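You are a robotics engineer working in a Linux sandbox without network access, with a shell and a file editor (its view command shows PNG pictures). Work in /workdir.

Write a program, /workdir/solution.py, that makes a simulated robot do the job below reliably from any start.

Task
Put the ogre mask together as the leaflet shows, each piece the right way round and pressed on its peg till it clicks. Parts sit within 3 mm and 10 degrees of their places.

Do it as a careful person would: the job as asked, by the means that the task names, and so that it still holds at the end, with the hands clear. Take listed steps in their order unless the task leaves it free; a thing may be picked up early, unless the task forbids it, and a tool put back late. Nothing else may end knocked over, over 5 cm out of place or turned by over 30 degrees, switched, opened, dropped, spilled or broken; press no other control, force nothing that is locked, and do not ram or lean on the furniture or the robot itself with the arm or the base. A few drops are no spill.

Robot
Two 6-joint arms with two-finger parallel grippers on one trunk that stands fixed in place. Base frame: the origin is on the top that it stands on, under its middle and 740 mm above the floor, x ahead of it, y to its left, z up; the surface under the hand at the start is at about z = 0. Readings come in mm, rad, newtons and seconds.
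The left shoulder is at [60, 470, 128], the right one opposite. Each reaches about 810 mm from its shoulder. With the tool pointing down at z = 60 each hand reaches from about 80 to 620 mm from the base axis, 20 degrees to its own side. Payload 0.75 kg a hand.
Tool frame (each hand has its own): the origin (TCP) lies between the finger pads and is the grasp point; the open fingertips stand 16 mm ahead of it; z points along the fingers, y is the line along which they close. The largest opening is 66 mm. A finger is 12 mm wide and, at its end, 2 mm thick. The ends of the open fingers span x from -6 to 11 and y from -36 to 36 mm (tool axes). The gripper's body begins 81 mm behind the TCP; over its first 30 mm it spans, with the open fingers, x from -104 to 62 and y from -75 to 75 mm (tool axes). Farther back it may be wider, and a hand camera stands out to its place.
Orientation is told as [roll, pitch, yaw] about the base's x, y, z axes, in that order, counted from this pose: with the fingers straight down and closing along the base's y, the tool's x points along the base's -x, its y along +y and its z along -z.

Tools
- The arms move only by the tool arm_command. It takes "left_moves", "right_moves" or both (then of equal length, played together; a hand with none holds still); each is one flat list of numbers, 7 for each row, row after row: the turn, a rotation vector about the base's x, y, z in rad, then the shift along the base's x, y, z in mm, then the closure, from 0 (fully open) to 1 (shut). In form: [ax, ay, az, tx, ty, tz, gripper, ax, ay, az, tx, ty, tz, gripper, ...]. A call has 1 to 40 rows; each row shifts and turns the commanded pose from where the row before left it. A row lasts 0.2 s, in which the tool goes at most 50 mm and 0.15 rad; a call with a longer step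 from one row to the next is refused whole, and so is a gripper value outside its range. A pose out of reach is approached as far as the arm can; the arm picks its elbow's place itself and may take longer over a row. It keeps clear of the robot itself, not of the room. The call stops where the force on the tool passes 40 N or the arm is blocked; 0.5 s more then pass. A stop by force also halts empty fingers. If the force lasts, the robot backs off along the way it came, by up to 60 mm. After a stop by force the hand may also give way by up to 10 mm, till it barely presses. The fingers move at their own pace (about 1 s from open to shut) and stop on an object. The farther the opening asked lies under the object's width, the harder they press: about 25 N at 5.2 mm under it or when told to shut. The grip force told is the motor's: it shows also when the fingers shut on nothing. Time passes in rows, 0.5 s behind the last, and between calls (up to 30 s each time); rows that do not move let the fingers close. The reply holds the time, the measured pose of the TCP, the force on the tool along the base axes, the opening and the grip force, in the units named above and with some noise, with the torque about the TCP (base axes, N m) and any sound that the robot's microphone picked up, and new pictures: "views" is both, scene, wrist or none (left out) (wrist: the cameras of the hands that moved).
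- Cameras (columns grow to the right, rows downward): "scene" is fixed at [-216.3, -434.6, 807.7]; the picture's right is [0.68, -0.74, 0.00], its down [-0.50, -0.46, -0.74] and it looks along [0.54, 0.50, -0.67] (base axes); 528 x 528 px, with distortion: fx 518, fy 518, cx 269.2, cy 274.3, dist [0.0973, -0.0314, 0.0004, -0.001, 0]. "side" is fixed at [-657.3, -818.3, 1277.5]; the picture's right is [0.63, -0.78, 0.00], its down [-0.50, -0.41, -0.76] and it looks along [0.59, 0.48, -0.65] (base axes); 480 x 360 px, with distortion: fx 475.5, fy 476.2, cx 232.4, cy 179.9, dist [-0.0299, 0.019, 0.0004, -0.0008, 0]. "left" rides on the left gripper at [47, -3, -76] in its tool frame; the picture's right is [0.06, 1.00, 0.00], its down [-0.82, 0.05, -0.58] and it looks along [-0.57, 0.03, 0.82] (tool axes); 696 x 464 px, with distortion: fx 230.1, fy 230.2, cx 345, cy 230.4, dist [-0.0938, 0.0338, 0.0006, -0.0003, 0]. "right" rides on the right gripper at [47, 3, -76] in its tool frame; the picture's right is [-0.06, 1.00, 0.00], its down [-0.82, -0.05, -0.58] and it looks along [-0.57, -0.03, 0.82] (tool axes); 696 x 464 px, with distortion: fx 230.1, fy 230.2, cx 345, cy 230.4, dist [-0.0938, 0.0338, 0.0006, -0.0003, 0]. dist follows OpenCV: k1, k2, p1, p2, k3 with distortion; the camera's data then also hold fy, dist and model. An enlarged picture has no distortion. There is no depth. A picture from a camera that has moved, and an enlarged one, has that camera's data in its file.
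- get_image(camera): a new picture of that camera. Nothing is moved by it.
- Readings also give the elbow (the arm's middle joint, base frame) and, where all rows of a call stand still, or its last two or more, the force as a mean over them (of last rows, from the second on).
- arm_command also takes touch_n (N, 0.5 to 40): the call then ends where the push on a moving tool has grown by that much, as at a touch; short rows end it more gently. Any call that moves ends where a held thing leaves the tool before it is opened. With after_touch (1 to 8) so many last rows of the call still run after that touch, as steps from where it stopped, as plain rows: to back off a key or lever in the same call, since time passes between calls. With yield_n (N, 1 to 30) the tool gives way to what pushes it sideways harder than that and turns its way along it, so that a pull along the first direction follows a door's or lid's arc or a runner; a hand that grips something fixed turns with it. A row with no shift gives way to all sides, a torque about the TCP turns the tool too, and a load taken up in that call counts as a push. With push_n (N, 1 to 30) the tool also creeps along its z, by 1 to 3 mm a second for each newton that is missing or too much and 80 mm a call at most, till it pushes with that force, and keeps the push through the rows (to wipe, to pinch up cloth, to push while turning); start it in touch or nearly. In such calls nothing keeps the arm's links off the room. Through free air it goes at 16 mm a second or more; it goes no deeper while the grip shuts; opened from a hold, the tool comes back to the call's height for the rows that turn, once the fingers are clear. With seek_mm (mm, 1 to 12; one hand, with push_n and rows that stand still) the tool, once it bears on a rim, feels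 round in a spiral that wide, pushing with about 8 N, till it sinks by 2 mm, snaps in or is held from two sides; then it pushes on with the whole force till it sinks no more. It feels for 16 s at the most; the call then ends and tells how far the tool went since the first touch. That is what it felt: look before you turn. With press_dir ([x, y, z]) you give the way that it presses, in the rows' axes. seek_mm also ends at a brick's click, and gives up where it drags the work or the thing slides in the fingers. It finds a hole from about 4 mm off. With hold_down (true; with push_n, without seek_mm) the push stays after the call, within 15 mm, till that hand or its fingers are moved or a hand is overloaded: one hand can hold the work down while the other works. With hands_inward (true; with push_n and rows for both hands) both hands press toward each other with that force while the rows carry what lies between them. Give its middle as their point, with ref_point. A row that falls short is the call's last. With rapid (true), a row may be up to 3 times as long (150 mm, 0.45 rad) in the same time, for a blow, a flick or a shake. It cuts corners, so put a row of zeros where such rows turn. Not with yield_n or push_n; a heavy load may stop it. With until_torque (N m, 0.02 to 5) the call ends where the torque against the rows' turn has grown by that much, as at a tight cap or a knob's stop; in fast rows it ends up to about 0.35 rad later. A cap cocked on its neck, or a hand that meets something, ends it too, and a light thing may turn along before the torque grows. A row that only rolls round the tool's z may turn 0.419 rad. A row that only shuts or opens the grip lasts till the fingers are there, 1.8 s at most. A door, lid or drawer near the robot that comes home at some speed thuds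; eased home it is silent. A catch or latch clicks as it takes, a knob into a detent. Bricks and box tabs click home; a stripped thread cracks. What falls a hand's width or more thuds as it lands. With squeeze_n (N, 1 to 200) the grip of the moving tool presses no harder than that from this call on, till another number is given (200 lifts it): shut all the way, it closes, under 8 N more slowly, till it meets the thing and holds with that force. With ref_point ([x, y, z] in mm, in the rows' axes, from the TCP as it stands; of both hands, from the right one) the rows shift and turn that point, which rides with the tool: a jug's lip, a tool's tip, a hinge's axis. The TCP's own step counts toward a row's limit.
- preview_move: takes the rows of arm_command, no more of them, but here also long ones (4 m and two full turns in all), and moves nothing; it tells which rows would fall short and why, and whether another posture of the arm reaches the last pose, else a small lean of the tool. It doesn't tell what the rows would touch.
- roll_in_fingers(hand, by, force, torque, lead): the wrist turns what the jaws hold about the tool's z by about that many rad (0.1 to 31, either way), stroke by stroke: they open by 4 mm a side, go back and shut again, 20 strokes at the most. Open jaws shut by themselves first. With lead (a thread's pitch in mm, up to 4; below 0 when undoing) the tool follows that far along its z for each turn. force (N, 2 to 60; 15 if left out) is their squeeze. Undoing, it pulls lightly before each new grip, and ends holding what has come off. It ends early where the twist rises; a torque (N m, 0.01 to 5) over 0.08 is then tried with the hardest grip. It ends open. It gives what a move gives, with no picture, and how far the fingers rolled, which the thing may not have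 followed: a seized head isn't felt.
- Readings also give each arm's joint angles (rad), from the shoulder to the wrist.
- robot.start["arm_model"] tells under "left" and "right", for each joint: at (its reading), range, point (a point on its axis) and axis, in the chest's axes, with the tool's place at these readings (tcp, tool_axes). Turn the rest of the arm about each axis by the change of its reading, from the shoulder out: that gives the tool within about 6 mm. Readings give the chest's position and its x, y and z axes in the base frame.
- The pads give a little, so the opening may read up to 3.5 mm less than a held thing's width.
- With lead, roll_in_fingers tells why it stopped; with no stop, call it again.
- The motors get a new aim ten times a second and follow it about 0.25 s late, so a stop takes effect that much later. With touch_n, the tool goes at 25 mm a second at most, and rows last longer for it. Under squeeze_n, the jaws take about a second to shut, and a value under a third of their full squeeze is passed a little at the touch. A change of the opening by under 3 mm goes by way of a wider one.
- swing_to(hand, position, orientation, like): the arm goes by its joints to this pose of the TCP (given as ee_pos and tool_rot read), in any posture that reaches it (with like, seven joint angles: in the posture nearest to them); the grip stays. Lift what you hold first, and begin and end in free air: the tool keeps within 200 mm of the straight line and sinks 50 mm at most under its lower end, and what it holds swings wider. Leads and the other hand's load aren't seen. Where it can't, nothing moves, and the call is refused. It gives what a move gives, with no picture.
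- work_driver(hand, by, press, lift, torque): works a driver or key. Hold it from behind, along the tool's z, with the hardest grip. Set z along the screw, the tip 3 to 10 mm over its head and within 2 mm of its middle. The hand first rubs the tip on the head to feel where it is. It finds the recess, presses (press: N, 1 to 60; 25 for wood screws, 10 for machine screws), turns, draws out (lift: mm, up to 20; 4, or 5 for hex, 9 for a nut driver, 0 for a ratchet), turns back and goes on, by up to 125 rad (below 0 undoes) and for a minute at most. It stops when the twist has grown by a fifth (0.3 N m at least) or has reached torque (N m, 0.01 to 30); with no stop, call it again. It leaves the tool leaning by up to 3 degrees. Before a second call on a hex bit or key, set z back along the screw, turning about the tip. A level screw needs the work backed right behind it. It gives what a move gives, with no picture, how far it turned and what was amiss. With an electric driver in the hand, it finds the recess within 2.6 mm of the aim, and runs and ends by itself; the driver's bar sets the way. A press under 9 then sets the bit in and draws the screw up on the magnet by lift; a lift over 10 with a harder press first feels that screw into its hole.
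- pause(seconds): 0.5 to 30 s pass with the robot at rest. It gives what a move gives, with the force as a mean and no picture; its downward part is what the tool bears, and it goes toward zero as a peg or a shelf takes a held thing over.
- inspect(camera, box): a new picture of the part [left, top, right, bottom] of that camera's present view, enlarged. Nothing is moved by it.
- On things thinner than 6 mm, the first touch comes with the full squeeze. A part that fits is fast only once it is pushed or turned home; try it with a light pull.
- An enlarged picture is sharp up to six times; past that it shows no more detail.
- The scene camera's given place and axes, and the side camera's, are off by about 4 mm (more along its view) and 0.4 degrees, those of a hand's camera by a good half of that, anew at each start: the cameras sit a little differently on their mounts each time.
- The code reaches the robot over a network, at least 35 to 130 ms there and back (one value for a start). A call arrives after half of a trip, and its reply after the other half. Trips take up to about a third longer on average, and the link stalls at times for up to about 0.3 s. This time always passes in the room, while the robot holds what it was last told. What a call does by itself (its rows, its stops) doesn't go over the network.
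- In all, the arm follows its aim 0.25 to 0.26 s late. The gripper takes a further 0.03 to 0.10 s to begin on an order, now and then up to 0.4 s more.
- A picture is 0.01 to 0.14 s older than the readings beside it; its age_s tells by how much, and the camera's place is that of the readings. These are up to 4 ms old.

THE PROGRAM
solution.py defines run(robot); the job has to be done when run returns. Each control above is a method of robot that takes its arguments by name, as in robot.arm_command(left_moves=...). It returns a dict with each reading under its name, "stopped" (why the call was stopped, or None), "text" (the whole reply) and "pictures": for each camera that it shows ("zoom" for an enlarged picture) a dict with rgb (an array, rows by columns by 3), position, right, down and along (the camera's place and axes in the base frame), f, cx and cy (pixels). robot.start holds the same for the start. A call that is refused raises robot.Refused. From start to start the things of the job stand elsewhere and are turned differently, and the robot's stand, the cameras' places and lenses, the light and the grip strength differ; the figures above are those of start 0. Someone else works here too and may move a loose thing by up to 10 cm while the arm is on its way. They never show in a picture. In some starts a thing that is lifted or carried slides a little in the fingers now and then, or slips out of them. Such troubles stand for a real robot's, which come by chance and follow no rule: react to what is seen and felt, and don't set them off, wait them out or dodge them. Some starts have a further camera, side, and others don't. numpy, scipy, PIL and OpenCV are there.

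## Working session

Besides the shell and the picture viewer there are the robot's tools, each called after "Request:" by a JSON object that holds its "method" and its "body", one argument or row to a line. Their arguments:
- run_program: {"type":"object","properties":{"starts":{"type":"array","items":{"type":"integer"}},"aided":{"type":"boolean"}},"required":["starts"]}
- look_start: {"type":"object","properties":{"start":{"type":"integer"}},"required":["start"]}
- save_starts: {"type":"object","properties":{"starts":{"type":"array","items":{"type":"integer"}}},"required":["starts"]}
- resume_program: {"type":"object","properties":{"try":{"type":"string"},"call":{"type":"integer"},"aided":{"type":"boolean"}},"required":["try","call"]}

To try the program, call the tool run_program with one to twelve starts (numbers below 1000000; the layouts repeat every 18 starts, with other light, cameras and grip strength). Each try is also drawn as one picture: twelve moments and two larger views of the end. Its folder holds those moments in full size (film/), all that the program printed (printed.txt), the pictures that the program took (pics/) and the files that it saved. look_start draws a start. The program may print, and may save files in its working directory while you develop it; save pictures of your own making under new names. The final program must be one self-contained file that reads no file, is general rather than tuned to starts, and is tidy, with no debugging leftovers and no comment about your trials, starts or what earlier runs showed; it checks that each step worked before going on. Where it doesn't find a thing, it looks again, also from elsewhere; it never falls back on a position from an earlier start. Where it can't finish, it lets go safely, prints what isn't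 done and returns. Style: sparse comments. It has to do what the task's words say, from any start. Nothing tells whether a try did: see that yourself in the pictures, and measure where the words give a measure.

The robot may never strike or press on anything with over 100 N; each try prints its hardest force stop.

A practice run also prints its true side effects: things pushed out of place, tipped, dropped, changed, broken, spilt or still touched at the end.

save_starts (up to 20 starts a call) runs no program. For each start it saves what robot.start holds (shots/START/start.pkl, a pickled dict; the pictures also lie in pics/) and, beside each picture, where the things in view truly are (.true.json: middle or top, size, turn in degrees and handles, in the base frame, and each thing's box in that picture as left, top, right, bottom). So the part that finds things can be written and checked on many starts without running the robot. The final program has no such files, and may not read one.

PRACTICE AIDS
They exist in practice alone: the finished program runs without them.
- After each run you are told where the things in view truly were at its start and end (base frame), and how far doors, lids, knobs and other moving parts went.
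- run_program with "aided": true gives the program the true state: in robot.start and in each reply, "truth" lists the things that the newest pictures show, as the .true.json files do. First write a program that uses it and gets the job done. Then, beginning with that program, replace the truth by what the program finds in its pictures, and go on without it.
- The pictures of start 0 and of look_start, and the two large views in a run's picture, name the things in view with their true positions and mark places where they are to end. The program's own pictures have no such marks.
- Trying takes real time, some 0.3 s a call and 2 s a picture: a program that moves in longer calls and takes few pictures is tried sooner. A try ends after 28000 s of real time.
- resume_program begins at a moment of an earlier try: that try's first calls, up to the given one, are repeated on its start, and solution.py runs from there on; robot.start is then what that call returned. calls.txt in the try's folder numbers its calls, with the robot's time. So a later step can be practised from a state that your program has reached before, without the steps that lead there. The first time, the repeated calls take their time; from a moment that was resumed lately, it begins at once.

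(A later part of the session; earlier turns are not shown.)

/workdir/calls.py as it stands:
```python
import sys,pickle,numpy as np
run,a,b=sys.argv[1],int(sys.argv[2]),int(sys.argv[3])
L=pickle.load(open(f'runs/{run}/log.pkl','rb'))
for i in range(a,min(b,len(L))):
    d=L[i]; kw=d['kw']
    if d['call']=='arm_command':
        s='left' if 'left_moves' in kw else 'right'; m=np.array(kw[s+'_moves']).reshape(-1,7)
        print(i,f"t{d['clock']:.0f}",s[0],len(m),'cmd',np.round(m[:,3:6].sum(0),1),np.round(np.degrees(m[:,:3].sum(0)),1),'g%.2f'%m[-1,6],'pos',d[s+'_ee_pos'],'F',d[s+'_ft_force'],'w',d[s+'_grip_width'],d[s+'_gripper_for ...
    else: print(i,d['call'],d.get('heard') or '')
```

Request:
{"method": "run_program", "body": {
  "starts": [49,51,52,61,62,63]
}}

```text
start 49: the program ran to its end; ended at 984 s after 727 calls; force stops 0; side effects: none; picture: runs/029_start49/film.png
truly, at the start (base frame, mm): ogre mask middle [244.0, -142.0, 19.0], turned -104.0 degrees; carved nose middle [328.0, 50.0, 15.0], turned -99.0 degrees; round eye middle [375.0, 247.0, 10.0], turned -76.0 degrees; round eye middle [481.0, 226.0, 10.0], turned -9.0 degrees; gilt diadem middle [412.0, 72.0, 12.0], turned -98.0 degrees; eyebrow middle [100.0, 4.0, 8.0], turned 163.0 degrees; eyebrow middle [226.0, 193.0, 8.0], turned 162.0 degrees; fanged mouth middle [150.0, 265.0, 8.0], turned -128.0 degrees; moustache middle [333.0, 160.0, 8.0], turned -99.0 degrees; ear ornament middle [512.0, 133.0, 10.0], turned -106.0 degrees; ear ornament middle [386.0, 346.0, 10.0], turned 31.0 degrees; brow jewel middle [313.0, 325.0, 8.0], turned -20.0 degrees; leaflet middle [583.0, -159.0, 133.0], turned -99.0 degrees
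truly, at the end (base frame, mm): ogre mask middle [243.0, -146.0, 19.0], turned -105.0 degrees; carved nose middle [243.0, -146.0, 45.0], turned -105.0 degrees; round eye middle [275.0, -119.0, 40.0], turned -123.0 degrees; round eye middle [257.0, -185.0, 40.0], turned -17.0 degrees; gilt diadem middle [335.0, -171.0, 42.0], turned -105.0 degrees; eyebrow middle [287.0, -195.0, 38.0], turned -106.0 degrees; eyebrow middle [305.0, -125.0, 38.0], turned -106.0 degrees; fanged mouth middle [172.0, -127.0, 38.0], turned -105.0 degrees; moustache middle [204.0, -135.0, 38.0], turned -105.0 degrees; ear ornament middle [225.0, -234.0, 24.0], turned -104.0 degrees; ear ornament middle [272.0, -60.0, 24.0], turned -103.0 degrees; brow jewel middle [329.0, -169.0, 53.0], turned -32.0 degrees; leaflet middle [583.0, -159.0, 133.0], turned -99.0 degrees; enamel tin middle [518.0, -569.0, 26.0], turned -99.0 degrees; enamel tin middle [586.0, -525.0, 26.0], turned -99.0 degrees; desk fan speed dial middle [539.0, 679.0, 202.0], turned to 0.0 degrees (shut 0.0, open 120.0)
truly, parts that move: desk fan speed dial turns from 0 (shut) to 120 (open) degrees: 0 at the start, 0 to 0 on the way, 0 at the end
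The mask is put together.
cpu 99 mounted 11 setbacks 1 ['see_piece: the eye is not where it was']

start 51: the program ran to its end; ended at 1241 s after 855 calls; force stops 0; side effects: none; picture: runs/029_start51/film.png
truly, at the start (base frame, mm): ogre mask middle [282.0, -88.0, 19.0], turned -119.0 degrees; carved nose middle [405.0, 354.0, 15.0], turned -6.0 degrees; round eye middle [168.0, 116.0, 10.0], turned 91.0 degrees; round eye middle [331.0, 143.0, 10.0], turned -178.0 degrees; gilt diadem middle [429.0, 91.0, 12.0], turned -89.0 degrees; eyebrow middle [517.0, 348.0, 8.0], turned -136.0 degrees; eyebrow middle [165.0, 248.0, 8.0], turned -156.0 degrees; fanged mouth middle [294.0, 387.0, 8.0], turned 67.0 degrees; moustache middle [365.0, 299.0, 8.0], turned 139.0 degrees; ear ornament middle [456.0, 217.0, 10.0], turned -83.0 degrees; ear ornament middle [560.0, 198.0, 10.0], turned -28.0 degrees; brow jewel middle [253.0, 227.0, 8.0], turned -48.0 degrees; leaflet middle [619.0, -124.0, 133.0], turned -99.0 degrees
truly, at the end (base frame, mm): ogre mask middle [282.0, -89.0, 19.0], turned -119.0 degrees; carved nose middle [283.0, -89.0, 45.0], turned -119.0 degrees; round eye middle [287.0, -130.0, 40.0], turned 68.0 degrees; round eye middle [320.0, -71.0, 40.0], turned 153.0 degrees; gilt diadem middle [366.0, -135.0, 42.0], turned -119.0 degrees; eyebrow middle [348.0, -84.0, 38.0], turned -120.0 degrees; eyebrow middle [313.0, -147.0, 38.0], turned -119.0 degrees; fanged mouth middle [218.0, -53.0, 38.0], turned -119.0 degrees; moustache middle [247.0, -70.0, 38.0], turned -119.0 degrees; ear ornament middle [331.0, -13.0, 24.0], turned -118.0 degrees; ear ornament middle [244.0, -171.0, 24.0], turned -119.0 degrees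; brow jewel middle [360.0, -132.0, 53.0], turned -77.0 degrees; enamel tin middle [553.0, -534.0, 26.0], turned -99.0 degrees; enamel tin middle [621.0, -489.0, 26.0], turned -99.0 degrees; leaflet middle [619.0, -124.0, 133.0], turned -99.0 degrees; enamel tin middle [535.0, -642.0, 26.0], turned -99.0 degrees
truly, parts that move: desk fan speed dial turns from 0 (shut) to 120 (open) degrees: 0 at the start, 0 to 0 on the way, 0 at the end
The mask is put together.
cpu 134 mounted 11 setbacks 2 ['see_piece: the eye is not where it was', 'mount: stopped in row 1 (right hand): the held thing left the tool; th']

start 52: the program ran to its end; ended at 1036 s after 742 calls; force stops 0; side effects: none; picture: runs/029_start52/film.png
truly, at the start (base frame, mm): ogre mask middle [268.0, -118.0, 19.0], turned -89.0 degrees; carved nose middle [328.0, 50.0, 15.0], turned -99.0 degrees; round eye middle [122.0, 100.0, 10.0], turned -4.0 degrees; round eye middle [438.0, 227.0, 10.0], turned -18.0 degrees; gilt diadem middle [414.0, 71.0, 12.0], turned -99.0 degrees; eyebrow middle [469.0, 169.0, 8.0], turned 58.0 degrees; eyebrow middle [177.0, 301.0, 8.0], turned -37.0 degrees; fanged mouth middle [320.0, 356.0, 8.0], turned -67.0 degrees; moustache middle [329.0, 201.0, 8.0], turned -111.0 degrees; ear ornament middle [214.0, 182.0, 10.0], turned 63.0 degrees; ear ornament middle [428.0, 326.0, 10.0], turned 10.0 degrees; brow jewel middle [582.0, 198.0, 8.0], turned 56.0 degrees; leaflet middle [583.0, -159.0, 133.0], turned -99.0 degrees
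truly, at the end (base frame, mm): ogre mask middle [265.0, -121.0, 19.0], turned -90.0 degrees; carved nose middle [266.0, -121.0, 45.0], turned -90.0 degrees; round eye middle [289.0, -155.0, 40.0], turned -4.0 degrees; round eye middle [289.0, -87.0, 40.0], turned -14.0 degrees; gilt diadem middle [361.0, -121.0, 42.0], turned -90.0 degrees; eyebrow middle [320.0, -157.0, 38.0], turned -90.0 degrees; eyebrow middle [320.0, -85.0, 38.0], turned -91.0 degrees; fanged mouth middle [192.0, -121.0, 38.0], turned -90.0 degrees; moustache middle [226.0, -121.0, 38.0], turned -90.0 degrees; ear ornament middle [272.0, -211.0, 24.0], turned -90.0 degrees; ear ornament middle [271.0, -31.0, 24.0], turned -89.0 degrees; brow jewel middle [354.0, -121.0, 53.0], turned 28.0 degrees; leaflet middle [583.0, -159.0, 133.0], turned -99.0 degrees; enamel tin middle [518.0, -569.0, 26.0], turned -99.0 degrees; enamel tin middle [586.0, -525.0, 26.0], turned -99.0 degrees; desk fan speed dial middle [539.0, 679.0, 202.0], turned to 0.0 degrees (shut 0.0, open 120.0)
truly, parts that move: desk fan speed dial turns from 0 (shut) to 120 (open) degrees: 0 at the start, 0 to 0 on the way, 0 at the end
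The mask is put together.
cpu 97 mounted 11 setbacks 1 ['see_piece: the eye is not where it was']

start 61: the program ran to its end; ended at 892 s after 660 calls; force stops 0; side effects: none; picture: runs/029_start61/film.png
truly, at the start (base frame, mm): ogre mask middle [247.0, -144.0, 19.0], turned -106.0 degrees; carved nose middle [362.0, 16.0, 15.0], turned -96.0 degrees; round eye middle [135.0, 31.0, 10.0], turned 117.0 degrees; round eye middle [259.0, 239.0, 10.0], turned 94.0 degrees; gilt diadem middle [437.0, 106.0, 12.0], turned -133.0 degrees; eyebrow middle [169.0, 181.0, 8.0], turned -7.0 degrees; eyebrow middle [340.0, 323.0, 8.0], turned -145.0 degrees; fanged mouth middle [171.0, 292.0, 8.0], turned -9.0 degrees; moustache middle [292.0, 142.0, 8.0], turned 20.0 degrees; ear ornament middle [381.0, 219.0, 10.0], turned -107.0 degrees; ear ornament middle [526.0, 212.0, 10.0], turned -100.0 degrees; brow jewel middle [121.0, 98.0, 8.0], turned -85.0 degrees; leaflet middle [583.0, -159.0, 133.0], turned -99.0 degrees
truly, at the end (base frame, mm): ogre mask middle [246.0, -145.0, 19.0], turned -106.0 degrees; carved nose middle [247.0, -145.0, 45.0], turned -106.0 degrees; round eye middle [260.0, -184.0, 40.0], turned 66.0 degrees; round eye middle [278.0, -119.0, 40.0], turned 78.0 degrees; gilt diadem middle [338.0, -171.0, 42.0], turned -106.0 degrees; eyebrow middle [289.0, -195.0, 38.0], turned -107.0 degrees; eyebrow middle [309.0, -126.0, 38.0], turned -106.0 degrees; fanged mouth middle [175.0, -125.0, 38.0], turned -106.0 degrees; moustache middle [208.0, -134.0, 38.0], turned -106.0 degrees; ear ornament middle [276.0, -60.0, 24.0], turned -105.0 degrees; ear ornament middle [227.0, -233.0, 24.0], turned -105.0 degrees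; brow jewel middle [332.0, -170.0, 53.0], turned -129.0 degrees; enamel tin middle [518.0, -569.0, 26.0], turned -99.0 degrees; leaflet middle [583.0, -159.0, 133.0], turned -99.0 degrees; enamel tin middle [586.0, -525.0, 26.0], turned -99.0 degrees; enamel tin middle [500.0, -678.0, 26.0], turned -99.0 degrees
truly, parts that move: desk fan speed dial turns from 0 (shut) to 120 (open) degrees: 0 at the start, 0 to 0 on the way, 0 at the end
The mask is put together.
cpu 91 mounted 11 setbacks 1 ['see_piece: the eye is not where it was']

start 62: the program ran to its end; ended at 956 s after 710 calls; force stops 0; side effects: none; picture: runs/029_start62/film.png
truly, at the start (base frame, mm): ogre mask middle [280.0, -110.0, 19.0], turned -99.0 degrees; carved nose middle [99.0, 108.0, 15.0], turned 137.0 degrees; round eye middle [119.0, -13.0, 10.0], turned -91.0 degrees; round eye middle [220.0, 175.0, 10.0], turned -172.0 degrees; gilt diadem middle [421.0, 67.0, 12.0], turned -104.0 degrees; eyebrow middle [248.0, 35.0, 8.0], turned -105.0 degrees; eyebrow middle [288.0, 309.0, 8.0], turned 154.0 degrees; fanged mouth middle [125.0, 259.0, 8.0], turned 12.0 degrees; moustache middle [447.0, 221.0, 8.0], turned -135.0 degrees; ear ornament middle [515.0, 146.0, 10.0], turned 165.0 degrees; ear ornament middle [445.0, 358.0, 10.0], turned 154.0 degrees; brow jewel middle [377.0, 258.0, 8.0], turned 85.0 degrees; leaflet middle [579.0, -156.0, 133.0], turned -97.0 degrees; desk fan speed dial middle [539.0, 679.0, 202.0], turned to 0.0 degrees (shut 0.0, open 120.0)
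truly, at the end (base frame, mm): ogre mask middle [279.0, -111.0, 19.0], turned -99.0 degrees; carved nose middle [280.0, -111.0, 45.0], turned -99.0 degrees; round eye middle [297.0, -149.0, 40.0], turned -133.0 degrees; round eye middle [308.0, -82.0, 40.0], turned 178.0 degrees; gilt diadem middle [373.0, -127.0, 42.0], turned -100.0 degrees; eyebrow middle [327.0, -156.0, 38.0], turned -100.0 degrees; eyebrow middle [339.0, -85.0, 38.0], turned -101.0 degrees; fanged mouth middle [206.0, -99.0, 38.0], turned -99.0 degrees; moustache middle [240.0, -105.0, 38.0], turned -100.0 degrees; ear ornament middle [270.0, -201.0, 24.0], turned 81.0 degrees; ear ornament middle [300.0, -23.0, 24.0], turned 81.0 degrees; brow jewel middle [367.0, -126.0, 53.0], turned 75.0 degrees; leaflet middle [579.0, -156.0, 133.0], turned -97.0 degrees; enamel tin middle [518.0, -569.0, 26.0], turned -99.0 degrees; enamel tin middle [586.0, -525.0, 26.0], turned -99.0 degrees; desk fan speed dial middle [539.0, 679.0, 202.0], turned to 0.0 degrees (shut 0.0, open 120.0)
truly, parts that move: desk fan speed dial turns from 0 (shut) to 120 (open) degrees: 0 at the start, 0 to 0 on the way, 0 at the end
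The mask is put together.
cpu 93 mounted 11 setbacks 1 ['see_piece: the eyebrow is not where it was']

start 63: the program ran to its end; ended at 984 s after 729 calls; force stops 0; side effects: none; picture: runs/029_start63/film.png
truly, at the start (base frame, mm): ogre mask middle [287.0, -114.0, 19.0], turned -83.0 degrees; carved nose middle [363.0, 85.0, 15.0], turned -99.0 degrees; round eye middle [127.0, 44.0, 10.0], turned -70.0 degrees; round eye middle [324.0, 182.0, 10.0], turned -46.0 degrees; gilt diadem middle [452.0, 116.0, 12.0], turned -94.0 degrees; eyebrow middle [194.0, 78.0, 8.0], turned -40.0 degrees; eyebrow middle [156.0, 229.0, 8.0], turned -80.0 degrees; fanged mouth middle [596.0, 214.0, 8.0], turned -145.0 degrees; moustache middle [448.0, 262.0, 8.0], turned -134.0 degrees; ear ornament middle [436.0, 365.0, 10.0], turned 22.0 degrees; ear ornament middle [217.0, 364.0, 10.0], turned -152.0 degrees; brow jewel middle [211.0, 160.0, 8.0], turned -43.0 degrees; leaflet middle [619.0, -124.0, 133.0], turned -99.0 degrees
truly, at the end (base frame, mm): ogre mask middle [286.0, -115.0, 19.0], turned -83.0 degrees; carved nose middle [287.0, -115.0, 45.0], turned -83.0 degrees; round eye middle [314.0, -146.0, 40.0], turned -95.0 degrees; round eye middle [306.0, -79.0, 40.0], turned -56.0 degrees; gilt diadem middle [381.0, -104.0, 42.0], turned -83.0 degrees; eyebrow middle [345.0, -144.0, 38.0], turned -83.0 degrees; eyebrow middle [337.0, -73.0, 38.0], turned -84.0 degrees; fanged mouth middle [213.0, -124.0, 38.0], turned -83.0 degrees; moustache middle [247.0, -120.0, 38.0], turned -83.0 degrees; ear ornament middle [282.0, -25.0, 24.0], turned -83.0 degrees; ear ornament middle [303.0, -204.0, 24.0], turned 97.0 degrees;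 brow jewel middle [375.0, -105.0, 53.0], turned -35.0 degrees; enamel tin middle [553.0, -534.0, 26.0], turned -99.0 degrees; enamel tin middle [621.0, -489.0, 26.0], turned -99.0 degrees; leaflet middle [619.0, -124.0, 133.0], turned -99.0 degrees; enamel tin middle [535.0, -642.0, 26.0], turned -99.0 degrees
The mask is put together.
cpu 94 mounted 11 setbacks 3 ['see_piece: the eye is not where it was', 'take: the fingers missed the eyebrow', 'take: the fingers missed the moustache']
```

```bash
cd /workdir; grep -B7 -A14 "take: the fingers missed" runs/029_start63/trace.txt | grep -v "all round" | cut -c1-160; python rt.py 029_start51
```

```text
 257  see_mask R -> True [0] fit(0.80,402)mask<285.2 -115.8 30.0 | 0.0 0.0 -83.4>
 257  offset R (diadem <0.0 87.9 0.0 | 0.0 0.0 0.0>) -> [ 0.16  0.47  0.51 -0.01 -0.01  0.  ] [0] fit(0.99,716)<0.2 0.5 0.5 | -0.6 -0.7 0.3>
 257 > fetch eyebrow <36.0 57.0 0.0 | 0.0 0.0 0.0>
 257  > pick R eyebrow<196.5 78.0 0.0 | 0.0 0.0 -39.8> <0.0 1.7 7.5 | 0.0 0.0 180.0>
 261   see_piece R eyebrow<196.5 78.0 0.0 | 0.0 0.0 -39.8> True -> None [1] fit(0.84,152)eyebrow<196.2 77.6 0.0 | 0.0 0.0 -39.9>
 263   see_piece R eyebrow<196.2 77.6 0.0 | 0.0 0.0 -39.9> False -> None [1] fit(0.80,144)eyebrow<196.0 77.5 0.0 | 0.0 0.0 -39.8>
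 268   descend R <197.1 78.8 7.5 | 0.0 0.0 140.2> 1.20 -> 0.65 [5] <-0.2 -0.2 0.6 | -0.5 -0.3 0.1>
 269   !! take: the fingers missed the eyebrow
 269  !! pick: the fingers missed the eyebrow
 269 !! fetch: the fingers missed the eyebrow
 269 > recover 
 271 > fetch eyebrow <36.0 57.0 0.0 | 0.0 0.0 0.0>
 271  > pick R eyebrow<196.0 77.5 0.0 | 0.0 0.0 -39.8> <0.0 1.7 7.5 | 0.0 0.0 0.0>
 274   see_piece R eyebrow<196.0 77.5 0.0 | 0.0 0.0 -39.8> True -> None [1] fit(0.92,165)eyebrow<200.4 82.1 0.0 | 0.0 0.0 -39.8>
 276   see_piece R eyebrow<200.4 82.1 0.0 | 0.0 0.0 -39.8> False -> None [1] fit(0.86,154)eyebrow<200.6 82.1 0.0 | 0.0 0.0 -39.9>
 279   descend R <201.7 83.4 7.5 | 0.0 0.0 -39.9> 1.20 -> 0.01 [3] <0.4 -0.5 0.0 | 0.2 -0.3 0.1>
 280   take R eyebrow <200.6 82.1 0.0 | 0.0 0.0 -39.9> -> None [1] w 15.0
 282   see_held R -> True [1] fit(0.78,107) w 15.0 grasp <-0.7 1.8 6.2 | 0.1 1.2 0.7>
 282 > mount eyebrow <36.0 57.0 0.0 | 0.0 0.0 0.0> <0.0 1.7 7.5 | 0.0 0.0 0.0>
 286  see_held R -> True [0] fit(0.88,120) w 15.0 grasp <-0.3 1.7 5.9 | 0.2 0.6 0.4>
 286  see_mask R -> True [0] fit(0.93,1391)mask<285.3 -116.5 30.0 | 0.0 0.0 -83.1>
 286  see_both R -> True [1] eyebrow rel <-2.3 1.9 48.5 | 0.2 0.7 0.3>
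--
 442   > put_down L <222.0 42.0 0.0 | 0.0 0.0 -134.6>
 446    see_held L -> True [1] fit(0.92,379) w 19.4 grasp <-0.5 -0.7 3.6 | 1.1 1.1 -179.9>
 451    descend L <222.0 42.0 -1.0 | 0.0 0.0 -134.6> 3 1.50 -> 1.84 [5] <-0.4 -0.2 1.8 | 0.6 -0.5 -0.1>
 453  > pick R moustache<222.1 42.4 0.0 | 0.0 0.0 -134.6> <-28.0 -2.2 8.0 | 0.0 0.0 -176.6>
 459   see_piece R moustache<222.1 42.4 0.0 | 0.0 0.0 -134.6> True -> None [1] fit(0.74,338)moustache<221.5 41.1 0.0 | 0.0 0.0 -134.8>
 461   see_piece R moustache<221.5 41.1 0.0 | 0.0 0.0 -134.8> False -> None [1] fit(0.80,335)moustache<221.6 41.1 0.0 | 0.0 0.0 -134.8>
 467   descend R <239.7 62.5 8.0 | 0.0 0.0 48.6> 1.20 -> 0.76 [6] <0.3 0.1 0.8 | 0.2 -0.9 0.1>
 468   !! take: the fingers missed the moustache
 468  !! pick: the fingers missed the moustache
 468 !! fetch: the fingers missed the moustache
 468 > recover 
 470 > fetch moustache <0.0 -38.0 0.0 | 0.0 0.0 0.0>
 470  > pick R moustache<221.6 41.1 0.0 | 0.0 0.0 -134.8> <28.0 -2.2 8.0 | 0.0 0.0 -3.4>
 474   see_piece R moustache<221.6 41.1 0.0 | 0.0 0.0 -134.8> True -> None [1] fit(0.73,336)moustache<220.8 41.3 0.0 | 0.0 0.0 -134.9>
 476   see_piece R moustache<220.8 41.3 0.0 | 0.0 0.0 -134.9> False -> None [1] fit(0.87,367)moustache<220.7 41.1 0.0 | 0.0 0.0 -134.9>
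 480   descend R <199.4 22.8 8.0 | 0.0 0.0 -138.3> 1.20 -> 0.36 [4] <-0.4 -0.0 0.4 | -0.5 0.8 -0.1>
 481   take R moustache <220.7 41.1 0.0 | 0.0 0.0 -134.9> -> None [1] w 20.0
 483   see_held R -> True [1] fit(0.95,335) w 20.0 grasp <28.2 -2.2 7.6 | -0.6 0.1 -3.6>
 483 > mount moustache <0.0 -38.0 0.0 | 0.0 0.0 0.0> <28.0 -2.2 8.0 | 0.0 0.0 -3.4>
 487  see_held R -> True [0] fit(0.76,267) w 20.0 grasp <28.5 -2.2 7.1 | -0.8 -0.4 -3.5>
 487  see_mask R -> True [0] fit(0.92,1612)mask<285.8 -116.6 30.0 | 0.0 0.0 -83.2>
 487  see_both R -> True [1] moustache rel <-1.6 1.8 50.8 | 0.9 1.2 -0.1>
== 029_start51
 M82 !the eye is not where it was! M150 M210 M270 M328 M388 M450 M511 !stopped in row 1 (right hand): the held !. [534 x(228,28) 89/0.76] takeR13. [578 x(356,-388) 1/0.88] M590 M672 M745 M830
```

```bash
cd /workdir; cat build.sh; ls; wc src/*; python calls.py 029_start63 265 272
```

```text
cd /workdir; cat src/[a-y]_*.py > vis.py
build.sh
c_parts_old.txt
cal0.pkl
cal13.pkl
calls.py
col.py
common.py
dbg.py
dev.py
dev2.py
e1.py
e10.py
e11.py
e2.py
e3.py
e4.py
e5.py
e6.py
e7.py
e8.py
e9.py
ed.py
fits6.pkl
g1.py
grasps.py
half.npy
k1.py
k10.py
k2.py
k3.py
k4.py
k5.py
k6.py
k7.py
k8.py
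k9.py
lst.py
m1.py
m10.py
m11.py
m12.py
m2.py
m3.py
m4.py
m5.py
m6.py
m7.py
m8.py
m9.py
mem.py
mk.sh
mk2.sh
obs.py
p1.py
p2.py
p3.py
p4.py
p5.py
p6.py
pics
plot.py
poses0.pkl
poses1.pkl
poses2.pkl
poses3.pkl
rec.py
rep.py
rep2.py
replay.py
rt.py
rt.sh
runs
s1.py
s2.py
s3.py
s4.py
s5.py
s6.py
s7.py
s8.py
sd.py
seg.pkl
sfm.py
sh.py
shots
show.py
slides.py
solution.py
src
st.py
st2.py
start0
stats.py
sv.py
t1.py
t2.py
t3.py
t4.py
t5.py
t6.py
t7.py
t8.py
t9.py
tr.py
trace.py
u1.py
u2.py
u3.py
u4.py
u5.py
u6.py
under.pkl
under2.pkl
v
vis.py
x1.py
   90   282  2069 src/a_head.py
  189  1203  9005 src/b_models.py
   60   612  4095 src/c_parts.py
  416  2916 21779 src/d_vision.py
  149   857  6927 src/e_arm.py
   75   367  3057 src/f_belief.py
  263  1635 12636 src/g_hand.py
  274  1877 15641 src/h_scene.py
  262  1783 14423 src/i_handling.py
  181   977  8717 src/j_job.py
 1959 12509 98349 total
265 t348 r 2 cmd [-0.6 -0.3 -3.2] [ 0.   0.2 -0. ] g0.51 pos [190.7, 84.9, 27.0] F [1.6, 5.4, 3.2] w 32.1 0.0  
266 t349 r 2 cmd [ 1.  -0.6 -2.2] [-0.1 -0.3  0. ] g0.51 pos [190.9, 83.5, 22.2] F [1.5, 8.3, 2.5] w 32.1 0.1  
267 t350 r 2 cmd [0.7 2.8 5.3] [ 0.6 -0.1  0. ] g0.51 pos [191.5, 84.4, 25.4] F [-3.4, -12.0, -0.4] w 32.1 0.0  
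268 t351 r 1 cmd [0. 0. 0.] [-0.  0. -0.] g1.00 pos [191.5, 87.2, 32.5] F [-3.3, -8.6, 3.1] w 0.1 16.6  
269 t352 r 1 cmd [0. 0. 0.] [-0.  0. -0.] g0.94 pos [191.8, 87.6, 32.4] F [0.9, 5.1, 8.8] w 3.4 0.0  
270 t354 r 8 cmd [-0.3  0.6 79.3] [ 0.9 -0.2  0.1] g0.94 pos [191.9, 87.0, 98.8] F [-2.2, -8.6, -4.9] w 4.0 0.0  
271 t362 r 38 cmd [  2.7  -6.6 -17. ] [   1.    10.7 -179.8] g0.94 pos [195.1, 80.5, 79.0] F [2.6, 10.6, -0.4] w 4.0 0.0  
```

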